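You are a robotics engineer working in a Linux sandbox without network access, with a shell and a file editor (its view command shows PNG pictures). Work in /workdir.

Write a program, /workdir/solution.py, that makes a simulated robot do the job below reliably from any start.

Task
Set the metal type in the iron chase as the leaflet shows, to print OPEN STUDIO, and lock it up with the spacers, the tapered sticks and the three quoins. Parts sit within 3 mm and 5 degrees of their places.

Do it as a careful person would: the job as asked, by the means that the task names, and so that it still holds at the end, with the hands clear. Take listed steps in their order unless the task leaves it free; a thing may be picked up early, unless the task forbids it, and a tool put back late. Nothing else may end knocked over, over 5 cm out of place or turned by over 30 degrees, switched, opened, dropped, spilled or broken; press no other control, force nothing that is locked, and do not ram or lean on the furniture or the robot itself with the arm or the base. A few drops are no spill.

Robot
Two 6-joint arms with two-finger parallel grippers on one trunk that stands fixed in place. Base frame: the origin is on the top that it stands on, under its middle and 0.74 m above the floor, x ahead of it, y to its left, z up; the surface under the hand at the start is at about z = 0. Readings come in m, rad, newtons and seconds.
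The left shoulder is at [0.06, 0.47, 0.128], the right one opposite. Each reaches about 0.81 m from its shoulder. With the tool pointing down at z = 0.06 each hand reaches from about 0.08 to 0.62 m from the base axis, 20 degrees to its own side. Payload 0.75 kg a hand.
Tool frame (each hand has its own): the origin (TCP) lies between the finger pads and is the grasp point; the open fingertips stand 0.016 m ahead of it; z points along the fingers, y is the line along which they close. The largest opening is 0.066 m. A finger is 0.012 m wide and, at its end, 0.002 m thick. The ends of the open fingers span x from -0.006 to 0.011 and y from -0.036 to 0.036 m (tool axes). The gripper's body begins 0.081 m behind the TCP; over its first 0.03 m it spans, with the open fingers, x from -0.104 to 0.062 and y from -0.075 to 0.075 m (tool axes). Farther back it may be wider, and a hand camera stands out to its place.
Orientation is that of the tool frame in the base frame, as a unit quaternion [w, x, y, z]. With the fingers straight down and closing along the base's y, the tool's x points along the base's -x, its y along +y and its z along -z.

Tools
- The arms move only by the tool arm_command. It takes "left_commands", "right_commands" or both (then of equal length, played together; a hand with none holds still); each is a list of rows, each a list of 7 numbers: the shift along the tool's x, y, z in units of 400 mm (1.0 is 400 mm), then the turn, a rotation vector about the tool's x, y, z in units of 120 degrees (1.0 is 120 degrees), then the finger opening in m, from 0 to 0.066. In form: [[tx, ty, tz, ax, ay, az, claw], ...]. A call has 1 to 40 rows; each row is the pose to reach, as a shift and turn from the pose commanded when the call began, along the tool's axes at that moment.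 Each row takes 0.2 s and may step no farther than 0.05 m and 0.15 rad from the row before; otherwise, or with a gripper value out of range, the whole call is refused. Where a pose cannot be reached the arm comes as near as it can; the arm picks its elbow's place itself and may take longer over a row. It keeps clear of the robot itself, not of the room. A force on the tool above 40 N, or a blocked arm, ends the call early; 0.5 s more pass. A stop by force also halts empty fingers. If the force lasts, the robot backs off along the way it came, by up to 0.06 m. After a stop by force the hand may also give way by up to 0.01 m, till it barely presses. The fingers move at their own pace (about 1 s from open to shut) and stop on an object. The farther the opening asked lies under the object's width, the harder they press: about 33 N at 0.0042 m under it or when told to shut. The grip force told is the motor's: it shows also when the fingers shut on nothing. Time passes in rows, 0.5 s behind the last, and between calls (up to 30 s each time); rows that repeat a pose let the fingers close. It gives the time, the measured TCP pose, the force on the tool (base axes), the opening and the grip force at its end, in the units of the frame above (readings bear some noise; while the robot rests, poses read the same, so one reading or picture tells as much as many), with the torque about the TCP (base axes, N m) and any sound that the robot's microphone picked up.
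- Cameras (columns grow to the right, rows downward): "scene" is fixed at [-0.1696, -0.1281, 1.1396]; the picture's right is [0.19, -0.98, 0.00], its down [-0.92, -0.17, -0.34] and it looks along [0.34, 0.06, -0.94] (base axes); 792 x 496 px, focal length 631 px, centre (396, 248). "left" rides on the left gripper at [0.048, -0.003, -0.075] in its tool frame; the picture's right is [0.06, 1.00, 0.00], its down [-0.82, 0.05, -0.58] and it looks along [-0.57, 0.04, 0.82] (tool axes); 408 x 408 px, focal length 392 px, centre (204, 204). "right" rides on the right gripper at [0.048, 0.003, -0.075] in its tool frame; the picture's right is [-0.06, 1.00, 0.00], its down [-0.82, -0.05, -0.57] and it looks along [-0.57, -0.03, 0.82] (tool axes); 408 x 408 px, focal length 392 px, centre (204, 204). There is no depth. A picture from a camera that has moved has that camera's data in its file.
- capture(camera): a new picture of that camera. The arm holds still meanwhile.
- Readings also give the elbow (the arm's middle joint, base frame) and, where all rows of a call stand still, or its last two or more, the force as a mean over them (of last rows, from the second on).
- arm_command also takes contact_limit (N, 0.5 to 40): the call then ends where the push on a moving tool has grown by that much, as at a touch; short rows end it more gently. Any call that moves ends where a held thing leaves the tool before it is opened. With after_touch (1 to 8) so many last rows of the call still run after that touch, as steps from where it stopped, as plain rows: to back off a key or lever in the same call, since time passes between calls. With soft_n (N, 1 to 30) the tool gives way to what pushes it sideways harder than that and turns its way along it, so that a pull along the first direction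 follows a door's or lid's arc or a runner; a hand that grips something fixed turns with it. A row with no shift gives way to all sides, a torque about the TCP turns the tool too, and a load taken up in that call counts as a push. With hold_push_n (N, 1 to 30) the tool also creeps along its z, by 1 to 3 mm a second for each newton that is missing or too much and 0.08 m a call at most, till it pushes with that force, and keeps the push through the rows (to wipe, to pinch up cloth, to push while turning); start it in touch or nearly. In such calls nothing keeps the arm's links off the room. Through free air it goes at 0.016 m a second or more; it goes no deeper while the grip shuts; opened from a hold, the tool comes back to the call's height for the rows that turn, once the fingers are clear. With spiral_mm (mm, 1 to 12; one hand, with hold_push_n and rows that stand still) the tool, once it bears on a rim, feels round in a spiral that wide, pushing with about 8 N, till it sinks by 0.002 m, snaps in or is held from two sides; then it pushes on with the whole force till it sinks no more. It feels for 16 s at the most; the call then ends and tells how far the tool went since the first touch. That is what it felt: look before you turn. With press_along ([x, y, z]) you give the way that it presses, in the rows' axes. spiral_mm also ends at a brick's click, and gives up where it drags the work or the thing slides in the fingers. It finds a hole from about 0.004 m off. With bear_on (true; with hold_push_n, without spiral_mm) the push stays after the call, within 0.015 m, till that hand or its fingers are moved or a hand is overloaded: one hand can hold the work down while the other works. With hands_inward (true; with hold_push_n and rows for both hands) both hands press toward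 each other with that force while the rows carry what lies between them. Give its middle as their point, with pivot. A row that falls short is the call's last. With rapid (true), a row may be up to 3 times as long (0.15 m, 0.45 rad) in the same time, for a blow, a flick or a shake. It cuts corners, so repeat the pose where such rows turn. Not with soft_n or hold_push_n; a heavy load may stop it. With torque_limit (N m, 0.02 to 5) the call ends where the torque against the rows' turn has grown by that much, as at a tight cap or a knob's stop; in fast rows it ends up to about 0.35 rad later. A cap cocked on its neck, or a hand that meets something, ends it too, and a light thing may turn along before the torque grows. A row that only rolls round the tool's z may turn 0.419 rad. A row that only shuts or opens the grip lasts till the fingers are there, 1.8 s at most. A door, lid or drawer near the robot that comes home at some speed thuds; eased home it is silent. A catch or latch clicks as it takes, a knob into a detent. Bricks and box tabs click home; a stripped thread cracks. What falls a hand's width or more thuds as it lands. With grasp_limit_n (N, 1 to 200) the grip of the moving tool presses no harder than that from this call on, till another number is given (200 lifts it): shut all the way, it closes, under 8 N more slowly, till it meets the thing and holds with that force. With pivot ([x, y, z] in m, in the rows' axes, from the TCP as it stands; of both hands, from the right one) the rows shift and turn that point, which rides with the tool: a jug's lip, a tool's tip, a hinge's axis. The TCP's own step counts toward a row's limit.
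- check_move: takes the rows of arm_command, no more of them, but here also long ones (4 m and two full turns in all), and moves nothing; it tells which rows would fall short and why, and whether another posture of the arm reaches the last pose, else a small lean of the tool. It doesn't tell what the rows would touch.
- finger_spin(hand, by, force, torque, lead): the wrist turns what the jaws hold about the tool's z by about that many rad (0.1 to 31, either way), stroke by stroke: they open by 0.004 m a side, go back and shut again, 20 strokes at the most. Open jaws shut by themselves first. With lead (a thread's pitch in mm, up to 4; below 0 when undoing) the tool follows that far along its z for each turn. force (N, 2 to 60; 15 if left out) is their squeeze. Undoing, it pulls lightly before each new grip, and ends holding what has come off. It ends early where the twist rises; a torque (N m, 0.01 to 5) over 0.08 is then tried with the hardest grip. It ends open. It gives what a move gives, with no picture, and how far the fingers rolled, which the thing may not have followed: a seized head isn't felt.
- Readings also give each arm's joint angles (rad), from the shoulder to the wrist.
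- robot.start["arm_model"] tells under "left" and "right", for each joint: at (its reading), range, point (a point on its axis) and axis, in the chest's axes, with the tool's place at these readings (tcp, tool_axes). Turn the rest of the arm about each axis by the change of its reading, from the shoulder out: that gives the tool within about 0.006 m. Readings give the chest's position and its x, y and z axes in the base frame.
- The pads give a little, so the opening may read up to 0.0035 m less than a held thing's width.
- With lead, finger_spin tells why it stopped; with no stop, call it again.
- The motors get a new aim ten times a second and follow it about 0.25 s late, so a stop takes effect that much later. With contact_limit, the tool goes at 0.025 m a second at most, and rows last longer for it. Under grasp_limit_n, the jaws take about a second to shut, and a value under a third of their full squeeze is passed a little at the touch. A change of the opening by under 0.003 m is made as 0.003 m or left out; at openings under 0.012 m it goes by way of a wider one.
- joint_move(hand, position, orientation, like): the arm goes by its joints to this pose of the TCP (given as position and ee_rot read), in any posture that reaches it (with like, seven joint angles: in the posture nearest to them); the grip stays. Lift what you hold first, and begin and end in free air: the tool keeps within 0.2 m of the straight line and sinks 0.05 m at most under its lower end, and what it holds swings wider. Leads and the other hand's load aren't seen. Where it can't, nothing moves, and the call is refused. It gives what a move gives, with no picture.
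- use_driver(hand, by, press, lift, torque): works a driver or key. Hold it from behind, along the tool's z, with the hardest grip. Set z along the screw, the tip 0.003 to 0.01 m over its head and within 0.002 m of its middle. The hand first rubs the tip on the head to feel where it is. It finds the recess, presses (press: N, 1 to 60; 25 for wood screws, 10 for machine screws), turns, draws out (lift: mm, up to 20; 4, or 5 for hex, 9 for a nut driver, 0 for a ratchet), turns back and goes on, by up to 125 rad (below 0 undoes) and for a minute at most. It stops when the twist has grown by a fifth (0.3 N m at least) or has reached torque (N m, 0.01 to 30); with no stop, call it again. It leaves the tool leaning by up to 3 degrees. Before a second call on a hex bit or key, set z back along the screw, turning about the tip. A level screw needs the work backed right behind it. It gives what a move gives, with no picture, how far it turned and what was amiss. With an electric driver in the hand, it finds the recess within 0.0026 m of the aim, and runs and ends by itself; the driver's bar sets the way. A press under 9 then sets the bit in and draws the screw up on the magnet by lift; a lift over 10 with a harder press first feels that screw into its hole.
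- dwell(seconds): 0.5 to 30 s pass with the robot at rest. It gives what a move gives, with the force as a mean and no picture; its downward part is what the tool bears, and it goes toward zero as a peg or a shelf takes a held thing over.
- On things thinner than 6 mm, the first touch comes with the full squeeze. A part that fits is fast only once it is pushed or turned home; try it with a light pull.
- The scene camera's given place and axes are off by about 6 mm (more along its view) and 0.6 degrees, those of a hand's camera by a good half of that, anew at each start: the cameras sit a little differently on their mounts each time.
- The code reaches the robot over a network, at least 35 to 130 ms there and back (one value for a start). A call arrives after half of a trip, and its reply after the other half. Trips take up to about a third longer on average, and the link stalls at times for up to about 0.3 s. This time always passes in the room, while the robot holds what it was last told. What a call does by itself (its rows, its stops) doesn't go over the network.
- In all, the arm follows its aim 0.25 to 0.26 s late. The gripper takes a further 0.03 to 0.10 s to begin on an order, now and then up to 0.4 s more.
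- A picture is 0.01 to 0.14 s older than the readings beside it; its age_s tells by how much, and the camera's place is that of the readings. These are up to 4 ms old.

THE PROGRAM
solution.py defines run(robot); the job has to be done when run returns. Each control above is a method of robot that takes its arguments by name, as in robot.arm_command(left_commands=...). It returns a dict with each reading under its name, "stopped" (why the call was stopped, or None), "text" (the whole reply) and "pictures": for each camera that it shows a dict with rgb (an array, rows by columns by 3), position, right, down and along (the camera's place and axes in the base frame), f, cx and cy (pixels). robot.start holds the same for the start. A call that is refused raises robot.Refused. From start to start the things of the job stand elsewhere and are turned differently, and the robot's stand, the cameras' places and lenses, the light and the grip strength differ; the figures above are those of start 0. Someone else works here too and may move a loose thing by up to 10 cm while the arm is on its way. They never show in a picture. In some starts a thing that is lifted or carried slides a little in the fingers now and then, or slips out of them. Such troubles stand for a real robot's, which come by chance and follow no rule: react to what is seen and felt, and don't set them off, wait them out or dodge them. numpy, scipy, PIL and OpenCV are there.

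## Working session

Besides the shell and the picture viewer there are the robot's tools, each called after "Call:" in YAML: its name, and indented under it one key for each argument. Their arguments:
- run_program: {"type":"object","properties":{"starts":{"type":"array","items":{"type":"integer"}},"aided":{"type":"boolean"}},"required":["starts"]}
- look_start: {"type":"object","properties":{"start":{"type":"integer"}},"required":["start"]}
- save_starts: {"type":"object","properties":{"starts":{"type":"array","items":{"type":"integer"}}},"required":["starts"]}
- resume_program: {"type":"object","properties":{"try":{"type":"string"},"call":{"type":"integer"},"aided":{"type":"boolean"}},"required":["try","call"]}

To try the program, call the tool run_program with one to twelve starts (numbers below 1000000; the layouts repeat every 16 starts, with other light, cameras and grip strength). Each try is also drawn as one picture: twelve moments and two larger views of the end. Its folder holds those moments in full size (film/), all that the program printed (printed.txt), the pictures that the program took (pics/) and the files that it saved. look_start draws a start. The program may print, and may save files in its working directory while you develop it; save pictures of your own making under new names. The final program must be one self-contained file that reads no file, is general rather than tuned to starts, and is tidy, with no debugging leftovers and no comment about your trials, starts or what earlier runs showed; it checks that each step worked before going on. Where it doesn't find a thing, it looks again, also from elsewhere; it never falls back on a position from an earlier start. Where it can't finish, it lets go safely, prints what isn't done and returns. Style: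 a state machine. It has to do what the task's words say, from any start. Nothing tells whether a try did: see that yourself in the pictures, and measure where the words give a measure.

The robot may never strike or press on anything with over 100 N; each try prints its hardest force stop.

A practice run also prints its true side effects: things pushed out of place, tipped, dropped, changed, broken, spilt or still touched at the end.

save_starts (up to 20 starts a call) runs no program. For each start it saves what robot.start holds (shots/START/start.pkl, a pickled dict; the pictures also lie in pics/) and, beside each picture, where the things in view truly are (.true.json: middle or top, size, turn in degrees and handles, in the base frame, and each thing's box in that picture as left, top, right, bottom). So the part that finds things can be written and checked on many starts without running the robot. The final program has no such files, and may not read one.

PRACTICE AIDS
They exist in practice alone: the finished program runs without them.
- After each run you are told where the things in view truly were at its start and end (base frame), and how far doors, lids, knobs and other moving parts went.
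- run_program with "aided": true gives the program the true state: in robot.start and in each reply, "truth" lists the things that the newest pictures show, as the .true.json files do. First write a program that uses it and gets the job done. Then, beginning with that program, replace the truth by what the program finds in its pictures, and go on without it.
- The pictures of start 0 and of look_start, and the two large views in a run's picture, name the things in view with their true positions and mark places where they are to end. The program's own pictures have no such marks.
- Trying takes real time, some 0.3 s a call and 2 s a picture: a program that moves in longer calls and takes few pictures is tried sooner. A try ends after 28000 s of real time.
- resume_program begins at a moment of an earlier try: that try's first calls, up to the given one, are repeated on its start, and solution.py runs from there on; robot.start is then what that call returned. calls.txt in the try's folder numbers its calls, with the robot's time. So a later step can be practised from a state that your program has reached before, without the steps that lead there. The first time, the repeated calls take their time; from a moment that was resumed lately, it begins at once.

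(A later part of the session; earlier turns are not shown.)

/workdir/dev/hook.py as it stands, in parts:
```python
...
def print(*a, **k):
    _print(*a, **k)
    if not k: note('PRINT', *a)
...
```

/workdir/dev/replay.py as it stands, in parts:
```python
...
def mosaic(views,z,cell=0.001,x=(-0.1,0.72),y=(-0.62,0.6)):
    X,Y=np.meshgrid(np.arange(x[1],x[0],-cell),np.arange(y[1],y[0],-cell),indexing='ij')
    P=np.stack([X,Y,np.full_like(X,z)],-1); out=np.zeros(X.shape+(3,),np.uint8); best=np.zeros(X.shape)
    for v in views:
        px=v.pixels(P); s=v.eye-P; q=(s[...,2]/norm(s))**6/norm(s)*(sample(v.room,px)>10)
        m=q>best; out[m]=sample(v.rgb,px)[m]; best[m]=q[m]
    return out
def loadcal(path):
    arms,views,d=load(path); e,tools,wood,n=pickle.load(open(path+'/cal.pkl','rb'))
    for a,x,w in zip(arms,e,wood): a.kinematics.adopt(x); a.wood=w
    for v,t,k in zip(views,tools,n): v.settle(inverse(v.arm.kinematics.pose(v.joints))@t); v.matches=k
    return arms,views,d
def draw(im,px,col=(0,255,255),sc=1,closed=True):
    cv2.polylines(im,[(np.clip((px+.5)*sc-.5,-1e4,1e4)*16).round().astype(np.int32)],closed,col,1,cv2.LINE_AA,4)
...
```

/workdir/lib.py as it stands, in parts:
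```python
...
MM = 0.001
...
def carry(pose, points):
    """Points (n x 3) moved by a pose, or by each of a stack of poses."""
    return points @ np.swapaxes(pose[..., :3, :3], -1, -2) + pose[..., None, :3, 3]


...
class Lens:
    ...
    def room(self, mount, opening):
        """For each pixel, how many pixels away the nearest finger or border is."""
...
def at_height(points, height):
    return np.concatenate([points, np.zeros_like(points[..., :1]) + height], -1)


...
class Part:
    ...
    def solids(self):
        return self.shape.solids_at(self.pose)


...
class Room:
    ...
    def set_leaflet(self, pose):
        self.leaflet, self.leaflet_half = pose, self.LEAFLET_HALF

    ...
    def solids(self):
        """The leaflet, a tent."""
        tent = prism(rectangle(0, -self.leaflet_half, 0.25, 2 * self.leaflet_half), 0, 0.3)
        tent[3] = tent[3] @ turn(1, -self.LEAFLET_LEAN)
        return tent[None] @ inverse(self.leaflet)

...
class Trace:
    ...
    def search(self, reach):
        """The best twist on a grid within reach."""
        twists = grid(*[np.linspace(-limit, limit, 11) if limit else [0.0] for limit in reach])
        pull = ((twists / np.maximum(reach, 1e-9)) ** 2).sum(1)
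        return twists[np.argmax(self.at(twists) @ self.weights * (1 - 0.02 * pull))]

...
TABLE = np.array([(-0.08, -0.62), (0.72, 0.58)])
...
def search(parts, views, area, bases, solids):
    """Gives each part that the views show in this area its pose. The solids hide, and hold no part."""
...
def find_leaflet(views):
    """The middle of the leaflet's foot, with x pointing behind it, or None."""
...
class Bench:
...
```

```bash
cd /workdir && cat src/75_plan.py src/80_job.py
```

```text
# ---------------------------------------------------------------------------------------------
# Planning grasps, places to put down, and pushes
# ---------------------------------------------------------------------------------------------

LET_GO = 4.5 * MM
CARRY_HEIGHT = 0.046


def centroid(outline):
    following = np.roll(outline, -1, 0)
    areas = outline[:, 0] * following[:, 1] - outline[:, 1] * following[:, 0]
    return areas @ (outline + following) / (3 * areas.sum())


def rim_points(part, pose):
    return carry(pose, at_height(cut_up(part.shape.outline, 3 * MM)[0][:, 0], part.shape.height / 2))


def nearby(solids, points, distance):
    return solids[plane_gaps(points, solids).max(-1).min(0) < distance]


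def finger_gap(tool, opening, solids):
    return gap_to(carry(tool, finger_points(opening)), solids).min()


@dataclass
class Grasp:
    """A way to hold a part: the tool's pose in the part's frame, and the width between the fingers."""
    hold: np.ndarray
    width: float
    cost: float

    def carrying(self, pose):
        """The tool's pose with the part lifted from this pose to the height at which it is carried."""
        return shift(z=CARRY_HEIGHT - pose[..., 2, 3]) @ pose @ self.hold

    def strain(self, bench, arm, pose):
        return np.maximum(bench.room.strain(arm, pose @ self.hold), bench.room.strain(arm, self.carrying(pose)))


def grasps(part):
    """Grasps across each pair of opposite sides, upright or leaning along those sides."""
    outline, normals = part.shape.outline, outward(part.shape.outline)
    found = []
    for side in range(4):
        across = normals[side] - normals[side - 2]
        across /= norm(across)
        along = np.array([across[1], -across[0]])
        for off_middle in (0, -0.12, 0.12):
            point = centroid(outline) + off_middle * np.ptp(outline @ along) * along
            near, far = ((outline[k] - point) @ normals[k] / (across @ normals[k]) for k in (side, side - 2))
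            if near - far > 0.045:
                continue
            for lean in span(40, 10) * DEG:
                tool = tool_pose(*point + across * (near + far) / 2, 5.5 * MM + 5 * MM * abs(np.sin(lean)),
                                 np.arctan2(along[1], along[0]), lean) @ inverse(FINGERTIPS)
                found.append(Grasp(tool, near - far, (lean / (22 * DEG)) ** 2 + 5 * abs(off_middle)))
    return found


def pick_opening(grasp, pose, solids):
    """How wide the fingers can be open around a part that lies at this pose, or None."""
    for spare in (16 * MM, 11 * MM, 7 * MM):
        if finger_gap(pose @ grasp.hold, grasp.width + spare, solids) > 2 * MM:
            return grasp.width + spare
    return None


def set_backs(part):
    """The shifts from its place at which a part may be put down, to be pushed home from there."""
    if part.wedge is None:
        return at_height(grid(np.arange(24) * MM, np.arange(24) * MM), 0)
    return at_height(np.outer(np.arange(64) * MM, part.wedge), 0)


def landing(bench, part, grasp):
    """Where a part is lowered into the chase, where it is slid to and let go, and how far off that is."""
    place = bench.chase.pose @ part.place
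    shifts = set_backs(part) @ place[:3, :3].T
    fingers = carry(place @ grasp.hold, finger_points(grasp.width + LET_GO))
    fingers, rim = fingers[fingers[:, 2] < Room.TALLEST_PART], rim_points(part, place)
    solids = nearby(bench.solids(part), np.r_[fingers, rim], norm(shifts).max() + 5 * MM)
    finger_gaps, part_gaps = (np.array([gap_to(points + step, solids).min() for step in shifts]) for points in (fingers, rim))
    lengths = np.abs(set_backs(part)).sum(1)
    rest = np.where((finger_gaps > 0.8 * MM) & (part_gaps > -1.5 * MM), lengths, np.inf)
    if np.isinf(rest.min()):
        return None
    room = np.minimum(np.minimum(finger_gaps + 0.5 * MM, part_gaps), 3.2 * MM)
    beyond = (np.abs(set_backs(part)) >= np.abs(set_backs(part)[rest.argmin()])).all(1)
    drop = np.argmax(np.where(beyond, room - 0.02 * lengths, -1))
    if room[drop] < 1.2 * MM:
        return None
    return shift(*shifts[drop]) @ place, shift(*shifts[rest.argmin()]) @ place, rest.min() + 8 * (3.2 * MM - room[drop])


@dataclass
class Carry:
    """One trip of a part: into the chase, or to a stage on the table from which it can go on."""
    arm: Arm
    grasp: Grasp
    pose: np.ndarray
    cost: float
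    stage: np.ndarray = None


def ways_to_pick(bench, part):
    solids, ways = bench.solids(part), []
    for pose in [part.pose] + [part.pose @ HALF_TURN] * part.reversible:
        for grasp in grasps(part):
            opening = pick_opening(grasp, pose, solids)
            for arm in bench.arms if opening else []:
                cost = grasp.strain(bench, arm, pose) + (grasp.width + 16 * MM - opening) / (9 * MM)
                if np.isfinite(cost):
                    ways.append(Carry(arm, grasp, pose, cost))
    return ways


def plan_carry(bench, part):
    """The best way to bring a part to the chase, directly if that goes well, else by way of a stage."""
    place, picks, known = bench.chase.pose @ part.place, ways_to_pick(bench, part), {}

    def best_endings(ways, count):
        """The cheapest of these ways to hold the part with which it can be put into the chase."""
        ways = [(way.cost + way.grasp.cost + way.grasp.strain(bench, way.arm, place), way) for way in ways]
        endings = []
        for cost, way in sorted(ways, key=lambda item: item[0]):
            if np.isinf(cost) or (len(endings) >= count and cost + 0.5 > endings[count - 1].cost):
                break
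            key = way.grasp.hold.tobytes()
            if key not in known:
                known[key] = landing(bench, part, way.grasp)
            if known[key]:
                detour = known[key][2] / (0.014 if part.wedge is None else 0.05)
                endings = sorted(endings + [replace(way, cost=cost + detour)], key=lambda way: way.cost)
        return endings[:count]

    direct = best_endings(picks, 1)
    if direct and direct[0].cost < 4:
        return direct[0]
    endings = best_endings([Carry(arm, grasp, place, 0) for arm in bench.arms for grasp in grasps(part)], 4)
    endings += best_endings([Carry(arm, grasp, place, 0) for arm in bench.arms for grasp in grasps(part)
                             if endings and arm is not endings[0].arm], 3)
    staged = plan_stage(bench, part, picks, endings)
    options = direct + ([replace(staged, cost=staged.cost + 2.5)] if staged else [])
    if not options:
        raise Trouble(f'no way to bring the {part.name} to its place')
    return min(options, key=lambda way: way.cost)


def free_poses(bench, part):
    """Poses on the table with room all round the part."""
    x, y, yaw = grid(np.arange(0.06, 0.6, 0.015), np.arange(-0.42, 0.42, 0.015), np.arange(-180, 180, 30) * DEG).T
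    cells = at_height(grid(np.arange(-0.1, 0.8, 0.004), np.arange(-0.6, 0.6, 0.004)), 5 * MM)
    gaps = np.minimum(gap_to(cells, bench.solids(part)), bench.room.distance(cells)).reshape(-1, 300).astype(np.float32)
    poses = level(x, y, yaw)
    rims = carry(poses, at_height(cut_up(part.shape.outline, 15 * MM)[0][:, 0], 0))
    return poses[sample(gaps, (rims[..., 1::-1] - (-0.6, -0.1)) / 0.004).min(1) > 0.02]


def plan_stage(bench, part, picks, endings):
    """The best first trip to a free spot of the table from which one of the endings can pick the part."""
    if not picks or not endings:
        return None
    stages = free_poses(bench, part)
    onward = np.min([way.cost + way.grasp.strain(bench, way.arm, stages) for way in endings], 0)
    stages, onward = stages[np.isfinite(onward)], onward[np.isfinite(onward)]
    options = []
    for arm in bench.arms if len(stages) else []:
        own = sorted([way for way in picks if way.arm is arm], key=lambda way: way.cost + way.grasp.cost)
        for way in own[:4] + own[4:40:3]:
            costs = (way.cost + way.grasp.cost / 2 + way.grasp.strain(bench, arm, stages) + onward
                     + 2 * norm(stages[:, :2, 3] - bench.chase.pose[:2, 3]))
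            options.append(replace(way, cost=costs.min(), stage=stages[costs.argmin()]))
    return min([way for way in options if np.isfinite(way.cost)], key=lambda way: way.cost, default=None)


@dataclass
class Push:
    """A straight stroke of the shut fingers."""
    arm: Arm
    start: np.ndarray
    end: np.ndarray
    cost: float


def pushing_tools(tippiness):
    """Tool poses (and their costs) that push along x with one side of the shut fingers, tips at the origin."""
    for yaw, flare in np.radians([(0, 20), (90, 24), (180, 11), (270, 24)]):
        for slope, roll in grid([flare, flare / 2, -3 * DEG], span(30, 15) * DEG):
            tool = turn(1, slope) @ turn(0, roll) @ turn(1, -flare) @ tool_pose(0, 0, 0, yaw) @ inverse(FINGERTIPS)
            yield tool, 8 * (1 + tool[2, 2]) + tippiness * max(slope, 0) / (20 * DEG) + abs(roll)


def plan_push(bench, arm, part, axis, distance):
    """The best stroke that takes a part this far toward the white corner along an axis of the chase."""
    shape, solids = part.shape, bench.solids(part)
    heading = yaw_of(bench.chase.pose) + np.pi + axis * np.pi / 2
    way = np.array([np.cos(heading), np.sin(heading), 0])
    middle = carry(part.pose, at_height(centroid(shape.outline)[None], 0))[0]
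    frame = level(*middle[:2], heading, FLOOR)
    sides = part.solids[0, :4]
    back = sides[np.argmin(sides[:, :3] @ way)]
    length, width = np.ptp(carry(inverse(frame) @ part.pose, at_height(shape.outline, 0)), axis=0)[:2]
    solids = nearby(solids, middle[None], shape.radius + distance + 0.06)
    fingers, options = finger_points(0), []
    for tool, cost in pushing_tools((shape.height / length) ** 2):
        points = carry(tool, fingers)
        for height, off_middle, run_up in grid([4.5 * MM, 8 * MM], [0, -0.12, 0.12, -0.25, 0.25], [4.5 * MM, 2.5 * MM]):
            lift = height - points[:, 2].min()
            low = points[points[:, 2] + lift < shape.height + 0.7 * MM]
            front = low[low[:, 0] > low[:, 0].max() - 0.5 * MM]
            placed = frame @ shift(0, off_middle * width - front[:, 1].mean(), lift)
            touch = shift(*way * ((carry(placed, low) @ back[:3] + back[3]) / -(back[:3] @ way)).min()) @ placed @ tool
            options.append(Push(arm, shift(*-way * run_up) @ touch, shift(*way * distance) @ touch,
                                cost + 200 * height + 6 * abs(off_middle) - 300 * run_up + 0.45))
    starts, ends = np.array([push.start for push in options]), np.array([push.end for push in options])
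    strains = np.max([bench.room.strain(arm, tools) for tools in (starts, ends, raised(starts), raised(ends))], 0)
    options = [replace(push, cost=push.cost + strain) for push, strain in zip(options, strains) if np.isfinite(strain)]
    best = None
    for push in sorted(options, key=lambda push: push.cost):
        if best and push.cost > best.cost:
            break
        gap = min(finger_gap(push.start, 0, solids) - 0.8 * MM, finger_gap(push.end, 0, solids))
        cost = push.cost + max(0, 2 * MM - gap) / MM
        if gap > 0 and (not best or cost < best.cost):
            best = replace(push, cost=cost)
    return best


# ---------------------------------------------------------------------------------------------
# The state machine. Each state is a method that returns the next one
# ---------------------------------------------------------------------------------------------

class Job:
    HOME = 0.9 * MM
    NEAR_ENOUGH = 2.0 * MM

    def __init__(self, robot):
        self.bench = Bench(robot)
        self.done = []
        self.arm = self.bench.arms[0]
        self.part = self.carry = self.opening = None
        self.holding = False
        self.pushes = [0, 0]
        self.troubles = 0

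    def run(self):
        state = self.survey
        while state:
            try:
                state = state()
            except Trouble as trouble:
                print(f'Trouble: {trouble}.')
                self.troubles += 1
                state = self.recover if self.troubles < 4 else None

    def survey(self):
        """Calibrates the arms, and finds the leaflet, the chase and the parts."""
        bench = self.bench
        views = [view for arm in bench.arms for view in bench.survey(arm)]
        calibrate(bench.arms, views)
        leaflet, _ = find_leaflet(views)
        if leaflet is not None:
            bench.room.set_leaflet(leaflet)
        search([bench.chase] + bench.parts, views, TABLE, [0], bench.solids())
        missing = [thing for thing in [bench.chase] + bench.parts if thing.pose is None]
        if missing:
            print('missing', [thing.name for thing in missing])
            seen = np.any([coverage(view.arm, view.tool, TABLE_CELLS, 40) for view in views], 0)
            views += list(bench.scan(1.0 - seen, 0.17))
            search(missing, views, TABLE, [0], bench.solids())
        return self.choose

    def choose(self):
        """Takes up the next part of the leaflet, and decides what it needs."""
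        bench = self.bench
        part = next((part for part in bench.parts if part not in self.done), None)
        if part is None:
            return self.finish
        if part is not self.part:
            self.part, self.pushes = part, [0, 0]
        if any(thing.pose is None for thing in [bench.chase] + bench.parts):
            return self.seek
        if self.in_lane(part):
            return self.inspect
        self.carry = plan_carry(bench, part)
        self.arm, part.pose = self.carry.arm, self.carry.pose
        note('plan', part.name, self.carry)
        return self.pick

    def offset(self, part):
        """How far each corner of a part lies from its place, in the chase's axes."""
        corners = at_height(part.shape.outline, 0)
        return (carry(inverse(self.bench.chase.pose) @ part.pose, corners) - carry(part.place, corners))[:, :2]

    def in_lane(self, part):
        """Whether a part lies where pushes can bring it home."""
        if not self.bench.in_chase(part):
            return False
        if part.reversible and abs(yaw_of(inverse(self.bench.chase.pose) @ part.pose)) > np.pi / 2:
            part.pose = part.pose @ HALF_TURN
        askew = abs(yaw_of(inverse(self.bench.chase.pose) @ part.pose))
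        return askew < 15 * DEG and norm(set_backs(part)[:, :2] - self.offset(part).mean(0)).min() < 6 * MM

    def seek(self):
        """Looks for the things that are not where they were."""
        bench = self.bench
        missing = [thing for thing in [bench.chase] + bench.parts if thing.pose is None]
        views = list(bench.scan(np.ones(len(TABLE_CELLS)), 0.19))
        search(missing, views, TABLE, [0, FLOOR], bench.solids())
        if any(thing.pose is None for thing in missing):
            raise Trouble('not found: ' + ', '.join(thing.name for thing in missing if thing.pose is None))
        return self.choose

    def pick(self):
        bench, arm, part, grasp = self.bench, self.arm, self.part, self.carry.grasp
        bench.travel(arm, raised(part.pose @ grasp.hold, 0.055), WIDE_OPEN)
        if not bench.measure(part, arm.look(), 5 * MM):
            part.pose = None
            return self.choose
        opening = pick_opening(grasp, part.pose, bench.solids(part))
        if opening is None or np.isinf(grasp.strain(bench, arm, part.pose)):
            return self.choose
        tool = part.pose @ grasp.hold
        arm.glide(raised(tool, 0.037), opening=opening)
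        arm.trim(1.2 * MM, 3 * MM)
        stopped = arm.glide(tool, contact_limit=20)
        if stopped:
            raise Trouble(f'the fingers met something over the {part.name}: {stopped}')
        arm.trim(1.5 * MM, 1.5 * MM)
        arm.grip(0)
        note('grip', arm, grasp.width)
        if abs(arm.width + MM - grasp.width) > 3.5 * MM:
            arm.grip(opening)
            raise Trouble(f'the {part.name} was not gripped')
        held = inverse(arm.pose) @ part.pose
        held[1, 3] = inverse(grasp.hold)[1, 3]
        self.carry.grasp = replace(grasp, hold=inverse(held))
        self.holding = True
        return self.bring

    def bring(self):
        """Lifts the part, carries it over its goal and measures how it lies in the fingers."""
        bench, arm, part, grasp = self.bench, self.arm, self.part, self.carry.grasp
        if arm.glide(shift(z=CARRY_HEIGHT - part.pose[2, 3]) @ arm.goal):
            raise Trouble(f'the {part.name} could not be lifted')
        stage = self.carry.stage
        drop = landing(bench, part, grasp)[0] if stage is None else stage
        middles = np.linspace(-1, 1, 7)[:, None] * np.diag(np.ptp(part.shape.outline, axis=0) / 2).max(0) * (
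            np.ptp(part.shape.outline, axis=0) == np.ptp(part.shape.outline, axis=0).max())
        load = np.c_[carry(inverse(grasp.hold), at_height(middles, part.shape.height / 2)), np.full(7, 0.016)]
        bench.travel(arm, grasp.carrying(drop), load=load)
        view = arm.look()
        closing = np.abs(grasp.hold[:3, 1]).round()
        reach = np.r_[(1 - closing) * 5 * MM, closing * min(8 * MM / part.shape.radius, 14 * DEG)]
        expected = view.tool @ inverse(grasp.hold)
        fit = fit_shape(part.shape, expected, [view], NO_SOLIDS, reach,
                        np.r_[2 * MM, 2 * MM, 2 * MM, 2 * DEG, 2 * DEG, 4 * DEG] + reach / 2)
        note('held', fit, expected)
        if fit.score > 0.45:
            self.carry.grasp = replace(grasp, hold=inverse(fit.pose) @ view.tool)
        part.pose = view.tool @ inverse(self.carry.grasp.hold)
        if stage is None and not bench.measure_chase(view):
            raise Trouble('the chase is not where it was')
        return self.put_down

    def put_down(self):
        bench, arm, part, grasp = self.bench, self.arm, self.part, self.carry.grasp
        drop, rest, _ = landing(bench, part, grasp) if self.carry.stage is None else [self.carry.stage] * 3
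        arm.glide(shift(z=0.036 - drop[2, 3]) @ drop @ grasp.hold)
        arm.trim(0.9 * MM, 3 * MM)
        note('over', arm)
        stopped = arm.glide(shift(z=2 * MM) @ drop @ grasp.hold, contact_limit=20)
        note('down', arm)
        if stopped or arm.miss[2] < -6 * MM:
            raise Trouble(f'the {part.name} met something on its way down: {stopped}')
        arm.glide(shift(z=1 * MM) @ rest @ grasp.hold, step=5 * MM)
        note('slid', arm)
        arm.grip(grasp.width + LET_GO)
        self.holding, part.pose = False, rest
        arm.glide(raised(arm.goal))
        return self.inspect if self.carry.stage is None else self.choose

    def inspect(self):
        """Measures the part in the chase, and decides whether it needs a push."""
        bench, part = self.bench, self.part
        for arm in sorted(bench.arms, key=lambda arm: arm is not self.arm):
            tool = bench.close_up(arm, part)
            if tool is not None:
                break
        else:
            raise Trouble(f'the {part.name} cannot be seen in the chase')
        self.arm = arm
        bench.travel(arm, tool, WIDE_OPEN)
        view = arm.look()
        if not bench.measure_chase(view):
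            raise Trouble('the chase is not where it was')
        if not bench.measure(part, view, 5 * MM):
            part.pose = None
            return self.choose
        note('offset', self.offset(part))
        return self.push if self.in_lane(part) else self.choose

    def push(self):
        bench, part = self.bench, self.part
        offset = self.offset(part)
        axes = [0, 1] if part.wedge is None else [int(np.argmax(part.wedge))]
        lags = offset.max(0) if part.wedge is None else offset.mean(0)
        axes = [axis for axis in axes if lags[axis] > (self.HOME if self.pushes[axis] < 2 else self.NEAR_ENOUGH)]
        if not axes:
            self.done.append(part)
            return self.choose
        axis = max(axes, key=lambda axis: lags[axis])
        if self.pushes[axis] >= 5:
            raise Trouble(f'the {part.name} does not go home')
        distance = offset.mean(0)[axis] + (1.5 + self.pushes[axis]) * MM
        plans = [plan_push(bench, arm, part, axis, distance) for arm in bench.arms]
        push = min(filter(None, plans), key=lambda push: push.cost + 2 * (push.arm is not self.arm), default=None)
        if push is None:
            raise Trouble(f'no room to push the {part.name}')
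        arm = self.arm = push.arm
        self.pushes[axis] += 1
        note('push', axis, distance, push)
        bench.travel(arm, raised(push.start, 0.04), 0)
        arm.trim(0.9 * MM, 3 * MM)
        stopped = arm.glide(push.start, contact_limit=20)
        note('behind', arm)
        if stopped or arm.miss[2] < -5 * MM:
            raise Trouble(f'the fingers met something behind the {part.name}: {stopped}')
        arm.glide(push.end, step=4 * MM)
        note('pushed', arm)
        way = (push.end - push.start)[:3, 3] / norm((push.end - push.start)[:3, 3])
        arm.glide(shift(*-way * (3 * MM + max(0, arm.miss @ way))) @ push.end)
        arm.glide(raised(arm.goal))
        moved = np.zeros(3)
        moved[axis] = -offset.mean(0)[axis]
        part.pose = shift(*bench.chase.pose[:3, :3] @ moved) @ part.pose
        return self.inspect

    def recover(self):
        if self.holding:
            return None
        self.arm.glide(raised(self.arm.goal))
        return self.choose

    def finish(self):
        for arm in self.bench.arms:
            self.bench.park(arm)
        return None


def run(robot):
    Job(robot).run()
```

```bash
cd /workdir && cat dev/hook.py dev/replay.py dev/plantest.py dev/recal.py dev/fake.py; cat mont.py; ls runs view
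```

```text
# ======== development hook ========
import pickle as _pickle, time as _time
np.set_printoptions(precision=1, suppress=True, linewidth=200)
REC = []
FITS = []
_LOG = open('log.txt', 'w')
class _Rec:
    def __init__(s, robot):
        s._r = robot; s.Refused = robot.Refused; s.start = robot.start; REC.append(('start', {}, robot.start))
    def __getattr__(s, name):
        def call(**kw):
            try: r = getattr(s._r, name)(**kw)
            except s.Refused as e:
                REC.append((name, kw, ('refused', str(e)))); note('REFUSED', name, str(e)); raise
            REC.append((name, kw, r))
            if r.get('stopped'): note('STOPPED', r['stopped'])
            return r
        return call
def note(*items):
    out = []
    for k, a in enumerate(items):
        if isinstance(a, Fit):
            e = unscrew(inverse(items[k + 1]) @ a.pose)
            out.append(f'b{a.body:.2f} m{a.mark:.2f} d{e[:3] / MM}{e[3:] / DEG} sd{(a.doubt[:3] / MM).max():.2f}')
            FITS.append((len(REC) - 1, items[0], a, items[k + 1]))
        elif isinstance(a, Arm): out.append(f'{a.hand[0]} miss{a.miss / MM} F{a.force} w{a.width / MM:.1f}')
        elif isinstance(a, Carry):
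            g = a.grasp; out.append(f'{a.arm.hand} cost{a.cost:.1f} w{g.width / MM:.0f} lean{np.degrees(np.arccos(-g.hold[2, 2])):.0f} ' + ('' if a.stage is None else f'stage{a.stage[:2, 3] / MM}'))
        elif isinstance(a, Push): out.append(f'{a.arm.hand} cost{a.cost:.1f} lean{np.degrees(np.arccos(-a.start[2, 2])):.0f} face{(a.end - a.start)[:3, 3] @ a.start[:3, :3] / MM} way{(a.end - a.start)[:2, 3] / MM}')
        elif isinstance(a, np.ndarray) and a.shape == (4, 4): pass
        elif isinstance(a, np.ndarray) and a.shape == (4, 2): out.append(f'mean{a.mean(0) / MM} max{a.max(0) / MM}')
        elif isinstance(a, float): out.append(f'{a:.4g}')
        else: out.append(str(a))
    print(len(REC) - 1, *out, file=_LOG, flush=True)
_print = print
def print(*a, **k):
    _print(*a, **k)
    if not k: note('PRINT', *a)
_Job = Job
class Job(_Job):
    def __init__(s, robot):
        super().__init__(robot); global JOB; JOB = s
_run = run
def run(robot):
    t = _time.time()
    try: (globals().get('experiment') or _run)(_Rec(robot))
    finally:
        _pickle.dump(dict(rec=REC, fits=[(n, k, (f.pose, f.body, f.mark), p) for n, k, f, p in FITS],
                          errors=[a.kinematics.errors for a in JOB.bench.arms], wood=[a.wood for a in JOB.bench.arms],
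                          poses=[p.pose for p in [JOB.bench.chase] + JOB.bench.parts], leaflet=JOB.bench.room.leaflet), open('rec.pkl', 'wb'))
        print('real %.0f s, cpu %.0f s, done %d' % (_time.time() - t, _time.process_time(), len(JOB.done)))
"""Rebuild arms and views from a recorded run."""
import sys,pickle,re
sys.path.insert(0,'/workdir')
from lib import *
np.set_printoptions(precision=3, suppress=True, linewidth=200)
class Stub:
    class Refused(Exception): pass
def load(path):
    d=pickle.load(open(path+'/rec.pkl','rb')); rec=d['rec']
    r=Stub(); r.start=rec[0][2]
    arms={h:Arm(r,h) for h in ('left','right')}; views=[]
    for n,(name,kw,rep) in enumerate(rec[1:],1):
        if isinstance(rep,tuple): continue
        if name=='capture':
            if kw['camera'] in arms:
                v=View(arms[kw['camera']],rep['pictures'][kw['camera']]); v.n=n; views.append(v)
        elif 'left_position' in rep:
            for a in arms.values(): a.take(rep)
    return list(arms.values()),views,d
def mosaic(views,z,cell=0.001,x=(-0.1,0.72),y=(-0.62,0.6)):
    X,Y=np.meshgrid(np.arange(x[1],x[0],-cell),np.arange(y[1],y[0],-cell),indexing='ij')
    P=np.stack([X,Y,np.full_like(X,z)],-1); out=np.zeros(X.shape+(3,),np.uint8); best=np.zeros(X.shape)
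    for v in views:
        px=v.pixels(P); s=v.eye-P; q=(s[...,2]/norm(s))**6/norm(s)*(sample(v.room,px)>10)
        m=q>best; out[m]=sample(v.rgb,px)[m]; best[m]=q[m]
    return out
def loadcal(path):
    arms,views,d=load(path); e,tools,wood,n=pickle.load(open(path+'/cal.pkl','rb'))
    for a,x,w in zip(arms,e,wood): a.kinematics.adopt(x); a.wood=w
    for v,t,k in zip(views,tools,n): v.settle(inverse(v.arm.kinematics.pose(v.joints))@t); v.matches=k
    return arms,views,d
def draw(im,px,col=(0,255,255),sc=1,closed=True):
    cv2.polylines(im,[(np.clip((px+.5)*sc-.5,-1e4,1e4)*16).round().astype(np.int32)],closed,col,1,cv2.LINE_AA,4)
def big(rgb,sc,gamma=1): return cv2.resize((255*(rgb/255.)**gamma).astype(np.uint8),None,fx=sc,fy=sc,interpolation=cv2.INTER_CUBIC)
import sys,time,pickle; sys.path.insert(0,'/workdir/dev'); sys.path.insert(0,'/workdir')
import lib; lib.note=lambda *a:None
from replay import *
def dry(bench):
    for part in bench.parts:
        t=time.time(); out=[]
        try:
            for k in range(3):
                c=plan_carry(bench,part); g=c.grasp; part.pose=c.pose
                out.append(f'{c.arm.hand[0]} c{c.cost:.1f} w{g.width/MM:.0f} l{np.degrees(np.arccos(-g.hold[2,2])):.0f}')
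                if c.stage is None: break
                part.pose=c.stage; out.append(f'stage{(c.stage[:2,3]/MM).round()}')
            drop,rest,_=landing(bench,part,g); place=bench.chase.pose@part.place
            d,r=[(inverse(place)@x)[:2,3] for x in (drop,rest)]; out.append(f'drop{(d/MM).round()} rest{(r/MM).round()}'); part.pose=rest
            for axis in np.argsort(-r):
                if r[axis]>0.9*MM:
                    ps=[plan_push(bench,a,part,axis,r[axis]+1.5*MM) for a in bench.arms]
                    out.append('push%d '%axis+'/'.join('-' if p is None else f'{p.cost:.1f}' for p in ps)); r[axis]=0; part.pose=place@shift(*r)
            part.pose=place; out.append('see '+''.join('-' if bench.close_up(a,part) is None else a.hand[0] for a in bench.arms))
        except Trouble as e: out.append(str(e)); part.pose=bench.chase.pose@part.place
        print(part.name[:11].ljust(11),' '.join(out),f'{time.time()-t:.1f}s')
if __name__=='__main__':
    path=sys.argv[1]
    arms,views,d=loadcal(path); views=views[:28]
    b=Bench(arms[0].robot); b.arms=arms; b.room.set_leaflet(find_leaflet(views)[0])
    f=search([b.chase]+b.parts,views,TABLE,[0],b.solids())
    for k in ('short spacer','long spacer','thin strip','short stick','long stick'): print(k,[round(a,2) for a,_,_ in f[k]])
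    dry(b)
import sys; sys.path.insert(0,'/workdir/dev')
from replay import *
for path in sys.argv[1:]:
    arms,views,d=load(path)
    for a in arms: a.wood=wood_chroma([v for v in views[:28] if v.arm is a])
    n=calibrate(arms,views)
    pickle.dump(([a.kinematics.errors for a in arms],[v.tool for v in views],[a.wood for a in arms],n),open(path+'/cal.pkl','wb'))
"""Ideal kinematic stand-in for dry runs of motion code."""
import sys,numpy as np,pickle
from scipy.spatial.transform import Rotation as Rot
class Fake:
    class Refused(Exception): pass
    def __init__(s,n):
        s.start=pickle.load(open(f'/workdir/shots/{n}/start.pkl','rb')); s.T={}; s.M={}; s.t=0; s.w={'left':.066,'right':.066}
        for h in s.w:
            T=np.eye(4); T[:3,3]=s.start[h+'_position']; q=s.start[h+'_ee_rot']; T[:3,:3]=Rot.from_quat(q[1:]+q[:1]).as_matrix(); s.T[h]=T
            p=s.start['pictures'][h]; C=np.eye(4); C[:3,3]=p['position']; C[:3,:3]=np.array([p['right'],p['down'],p['along']]).T; s.M[h]=np.linalg.inv(T)@C
    def rep(s):
        r={'stopped':None,'clock':s.t}
        for h,T in s.T.items():
            q=Rot.from_matrix(T[:3,:3]).as_quat(); r.update({h+'_position':T[:3,3].tolist(),h+'_ee_rot':[q[3],*q[:3]],h+'_width':s.w[h],h+'_ft_force':[0,0,0]})
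        return r
    def joint_move(s,hand,position,orientation): return s.rep()
    def arm_command(s,**k):
        for h in s.T:
            if h+'_commands' in k:
                r=k[h+'_commands'][-1]; D=np.eye(4); D[:3,3]=np.array(r[:3])*.4; D[:3,:3]=Rot.from_rotvec(np.radians(np.array(r[3:6])*120)).as_matrix(); s.T[h]=s.T[h]@D; s.w[h]=r[6]; s.t+=.5+.2*len(k[h+'_commands'])
        return s.rep()
    def capture(s,camera):
        p=dict(s.start['pictures'][camera])
        if camera!='scene':
            C=s.T[camera]@s.M[camera]; p.update(position=C[:3,3],right=C[:3,0],down=C[:3,1],along=C[:3,2])
        return {'pictures':{camera:p}}
import sys,glob
from PIL import Image
def mont(fs,out='view/a.png',cols=4,sc=1.0):
    ims=[Image.open(f) if isinstance(f,str) else Image.fromarray(f) for f in fs]
    w=int(max(i.width for i in ims)*sc); h=int(max(i.height for i in ims)*sc)
    cols=min(cols,len(ims)); rows=(len(ims)+cols-1)//cols
    W=Image.new('RGB',(w*cols,h*rows))
    for k,i in enumerate(ims): W.paste(i.resize((int(i.width*sc),int(i.height*sc)),Image.LANCZOS),((k%cols)*w,(k//cols)*h))
    W.save('/workdir/'+out)
if __name__=='__main__':
    mont(sys.argv[3:],cols=int(sys.argv[1]),sc=float(sys.argv[2]))
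runs:
002_start9
003_start0
004_start0
005_start0
006_start0
006_start4
007_start0
008_start0
008_start4
008_start8

view:
a.png
plan.png
scenes0.png
scenes1.png
scenes2.png
scenes3.png
```

```bash
cd /workdir && cat > dev/dbg1.py <<'EOF'
import sys; sys.path.insert(0,'/workdir/dev'); sys.path.insert(0,'/workdir')
import lib; lib.note=lambda *a:None
from replay import *
from PIL import Image
path=sys.argv[1]
arms,views,d=loadcal(path); views=views[:28]
b=Bench(arms[0].robot); b.arms=arms; b.room.set_leaflet(find_leaflet(views)[0])
f=search([b.chase]+b.parts,views,TABLE,[0],b.solids())
im=mosaic(views,0.016)
def px(P): return np.c_[(0.6-P[:,1])/MM,(0.72-P[:,0])/MM]
for p in [b.chase]+b.parts:
    if p.pose is not None: draw(im,px(carry(p.pose,at_height(p.shape.outline,0))),(0,255,0))
    else: print('missing',p.name)
for s,pose,c in f['short stick']:
    print(s,c,pose[:2,3]); draw(im,px(carry(pose,at_height(b.parts[-5].shape.outline,0))),(255,0,0))
Image.fromarray(im).save('view/a.png')
EOF
python3 dev/dbg1.py runs/008_start0
```

```text
missing short stick
0.38632536905714676 0.8074448 [ 0.128 -0.349]
0.5515739993652258 0.78839564 [ 0.148 -0.354]
0.34180352241355777 0.75872666 [ 0.164 -0.357]
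```

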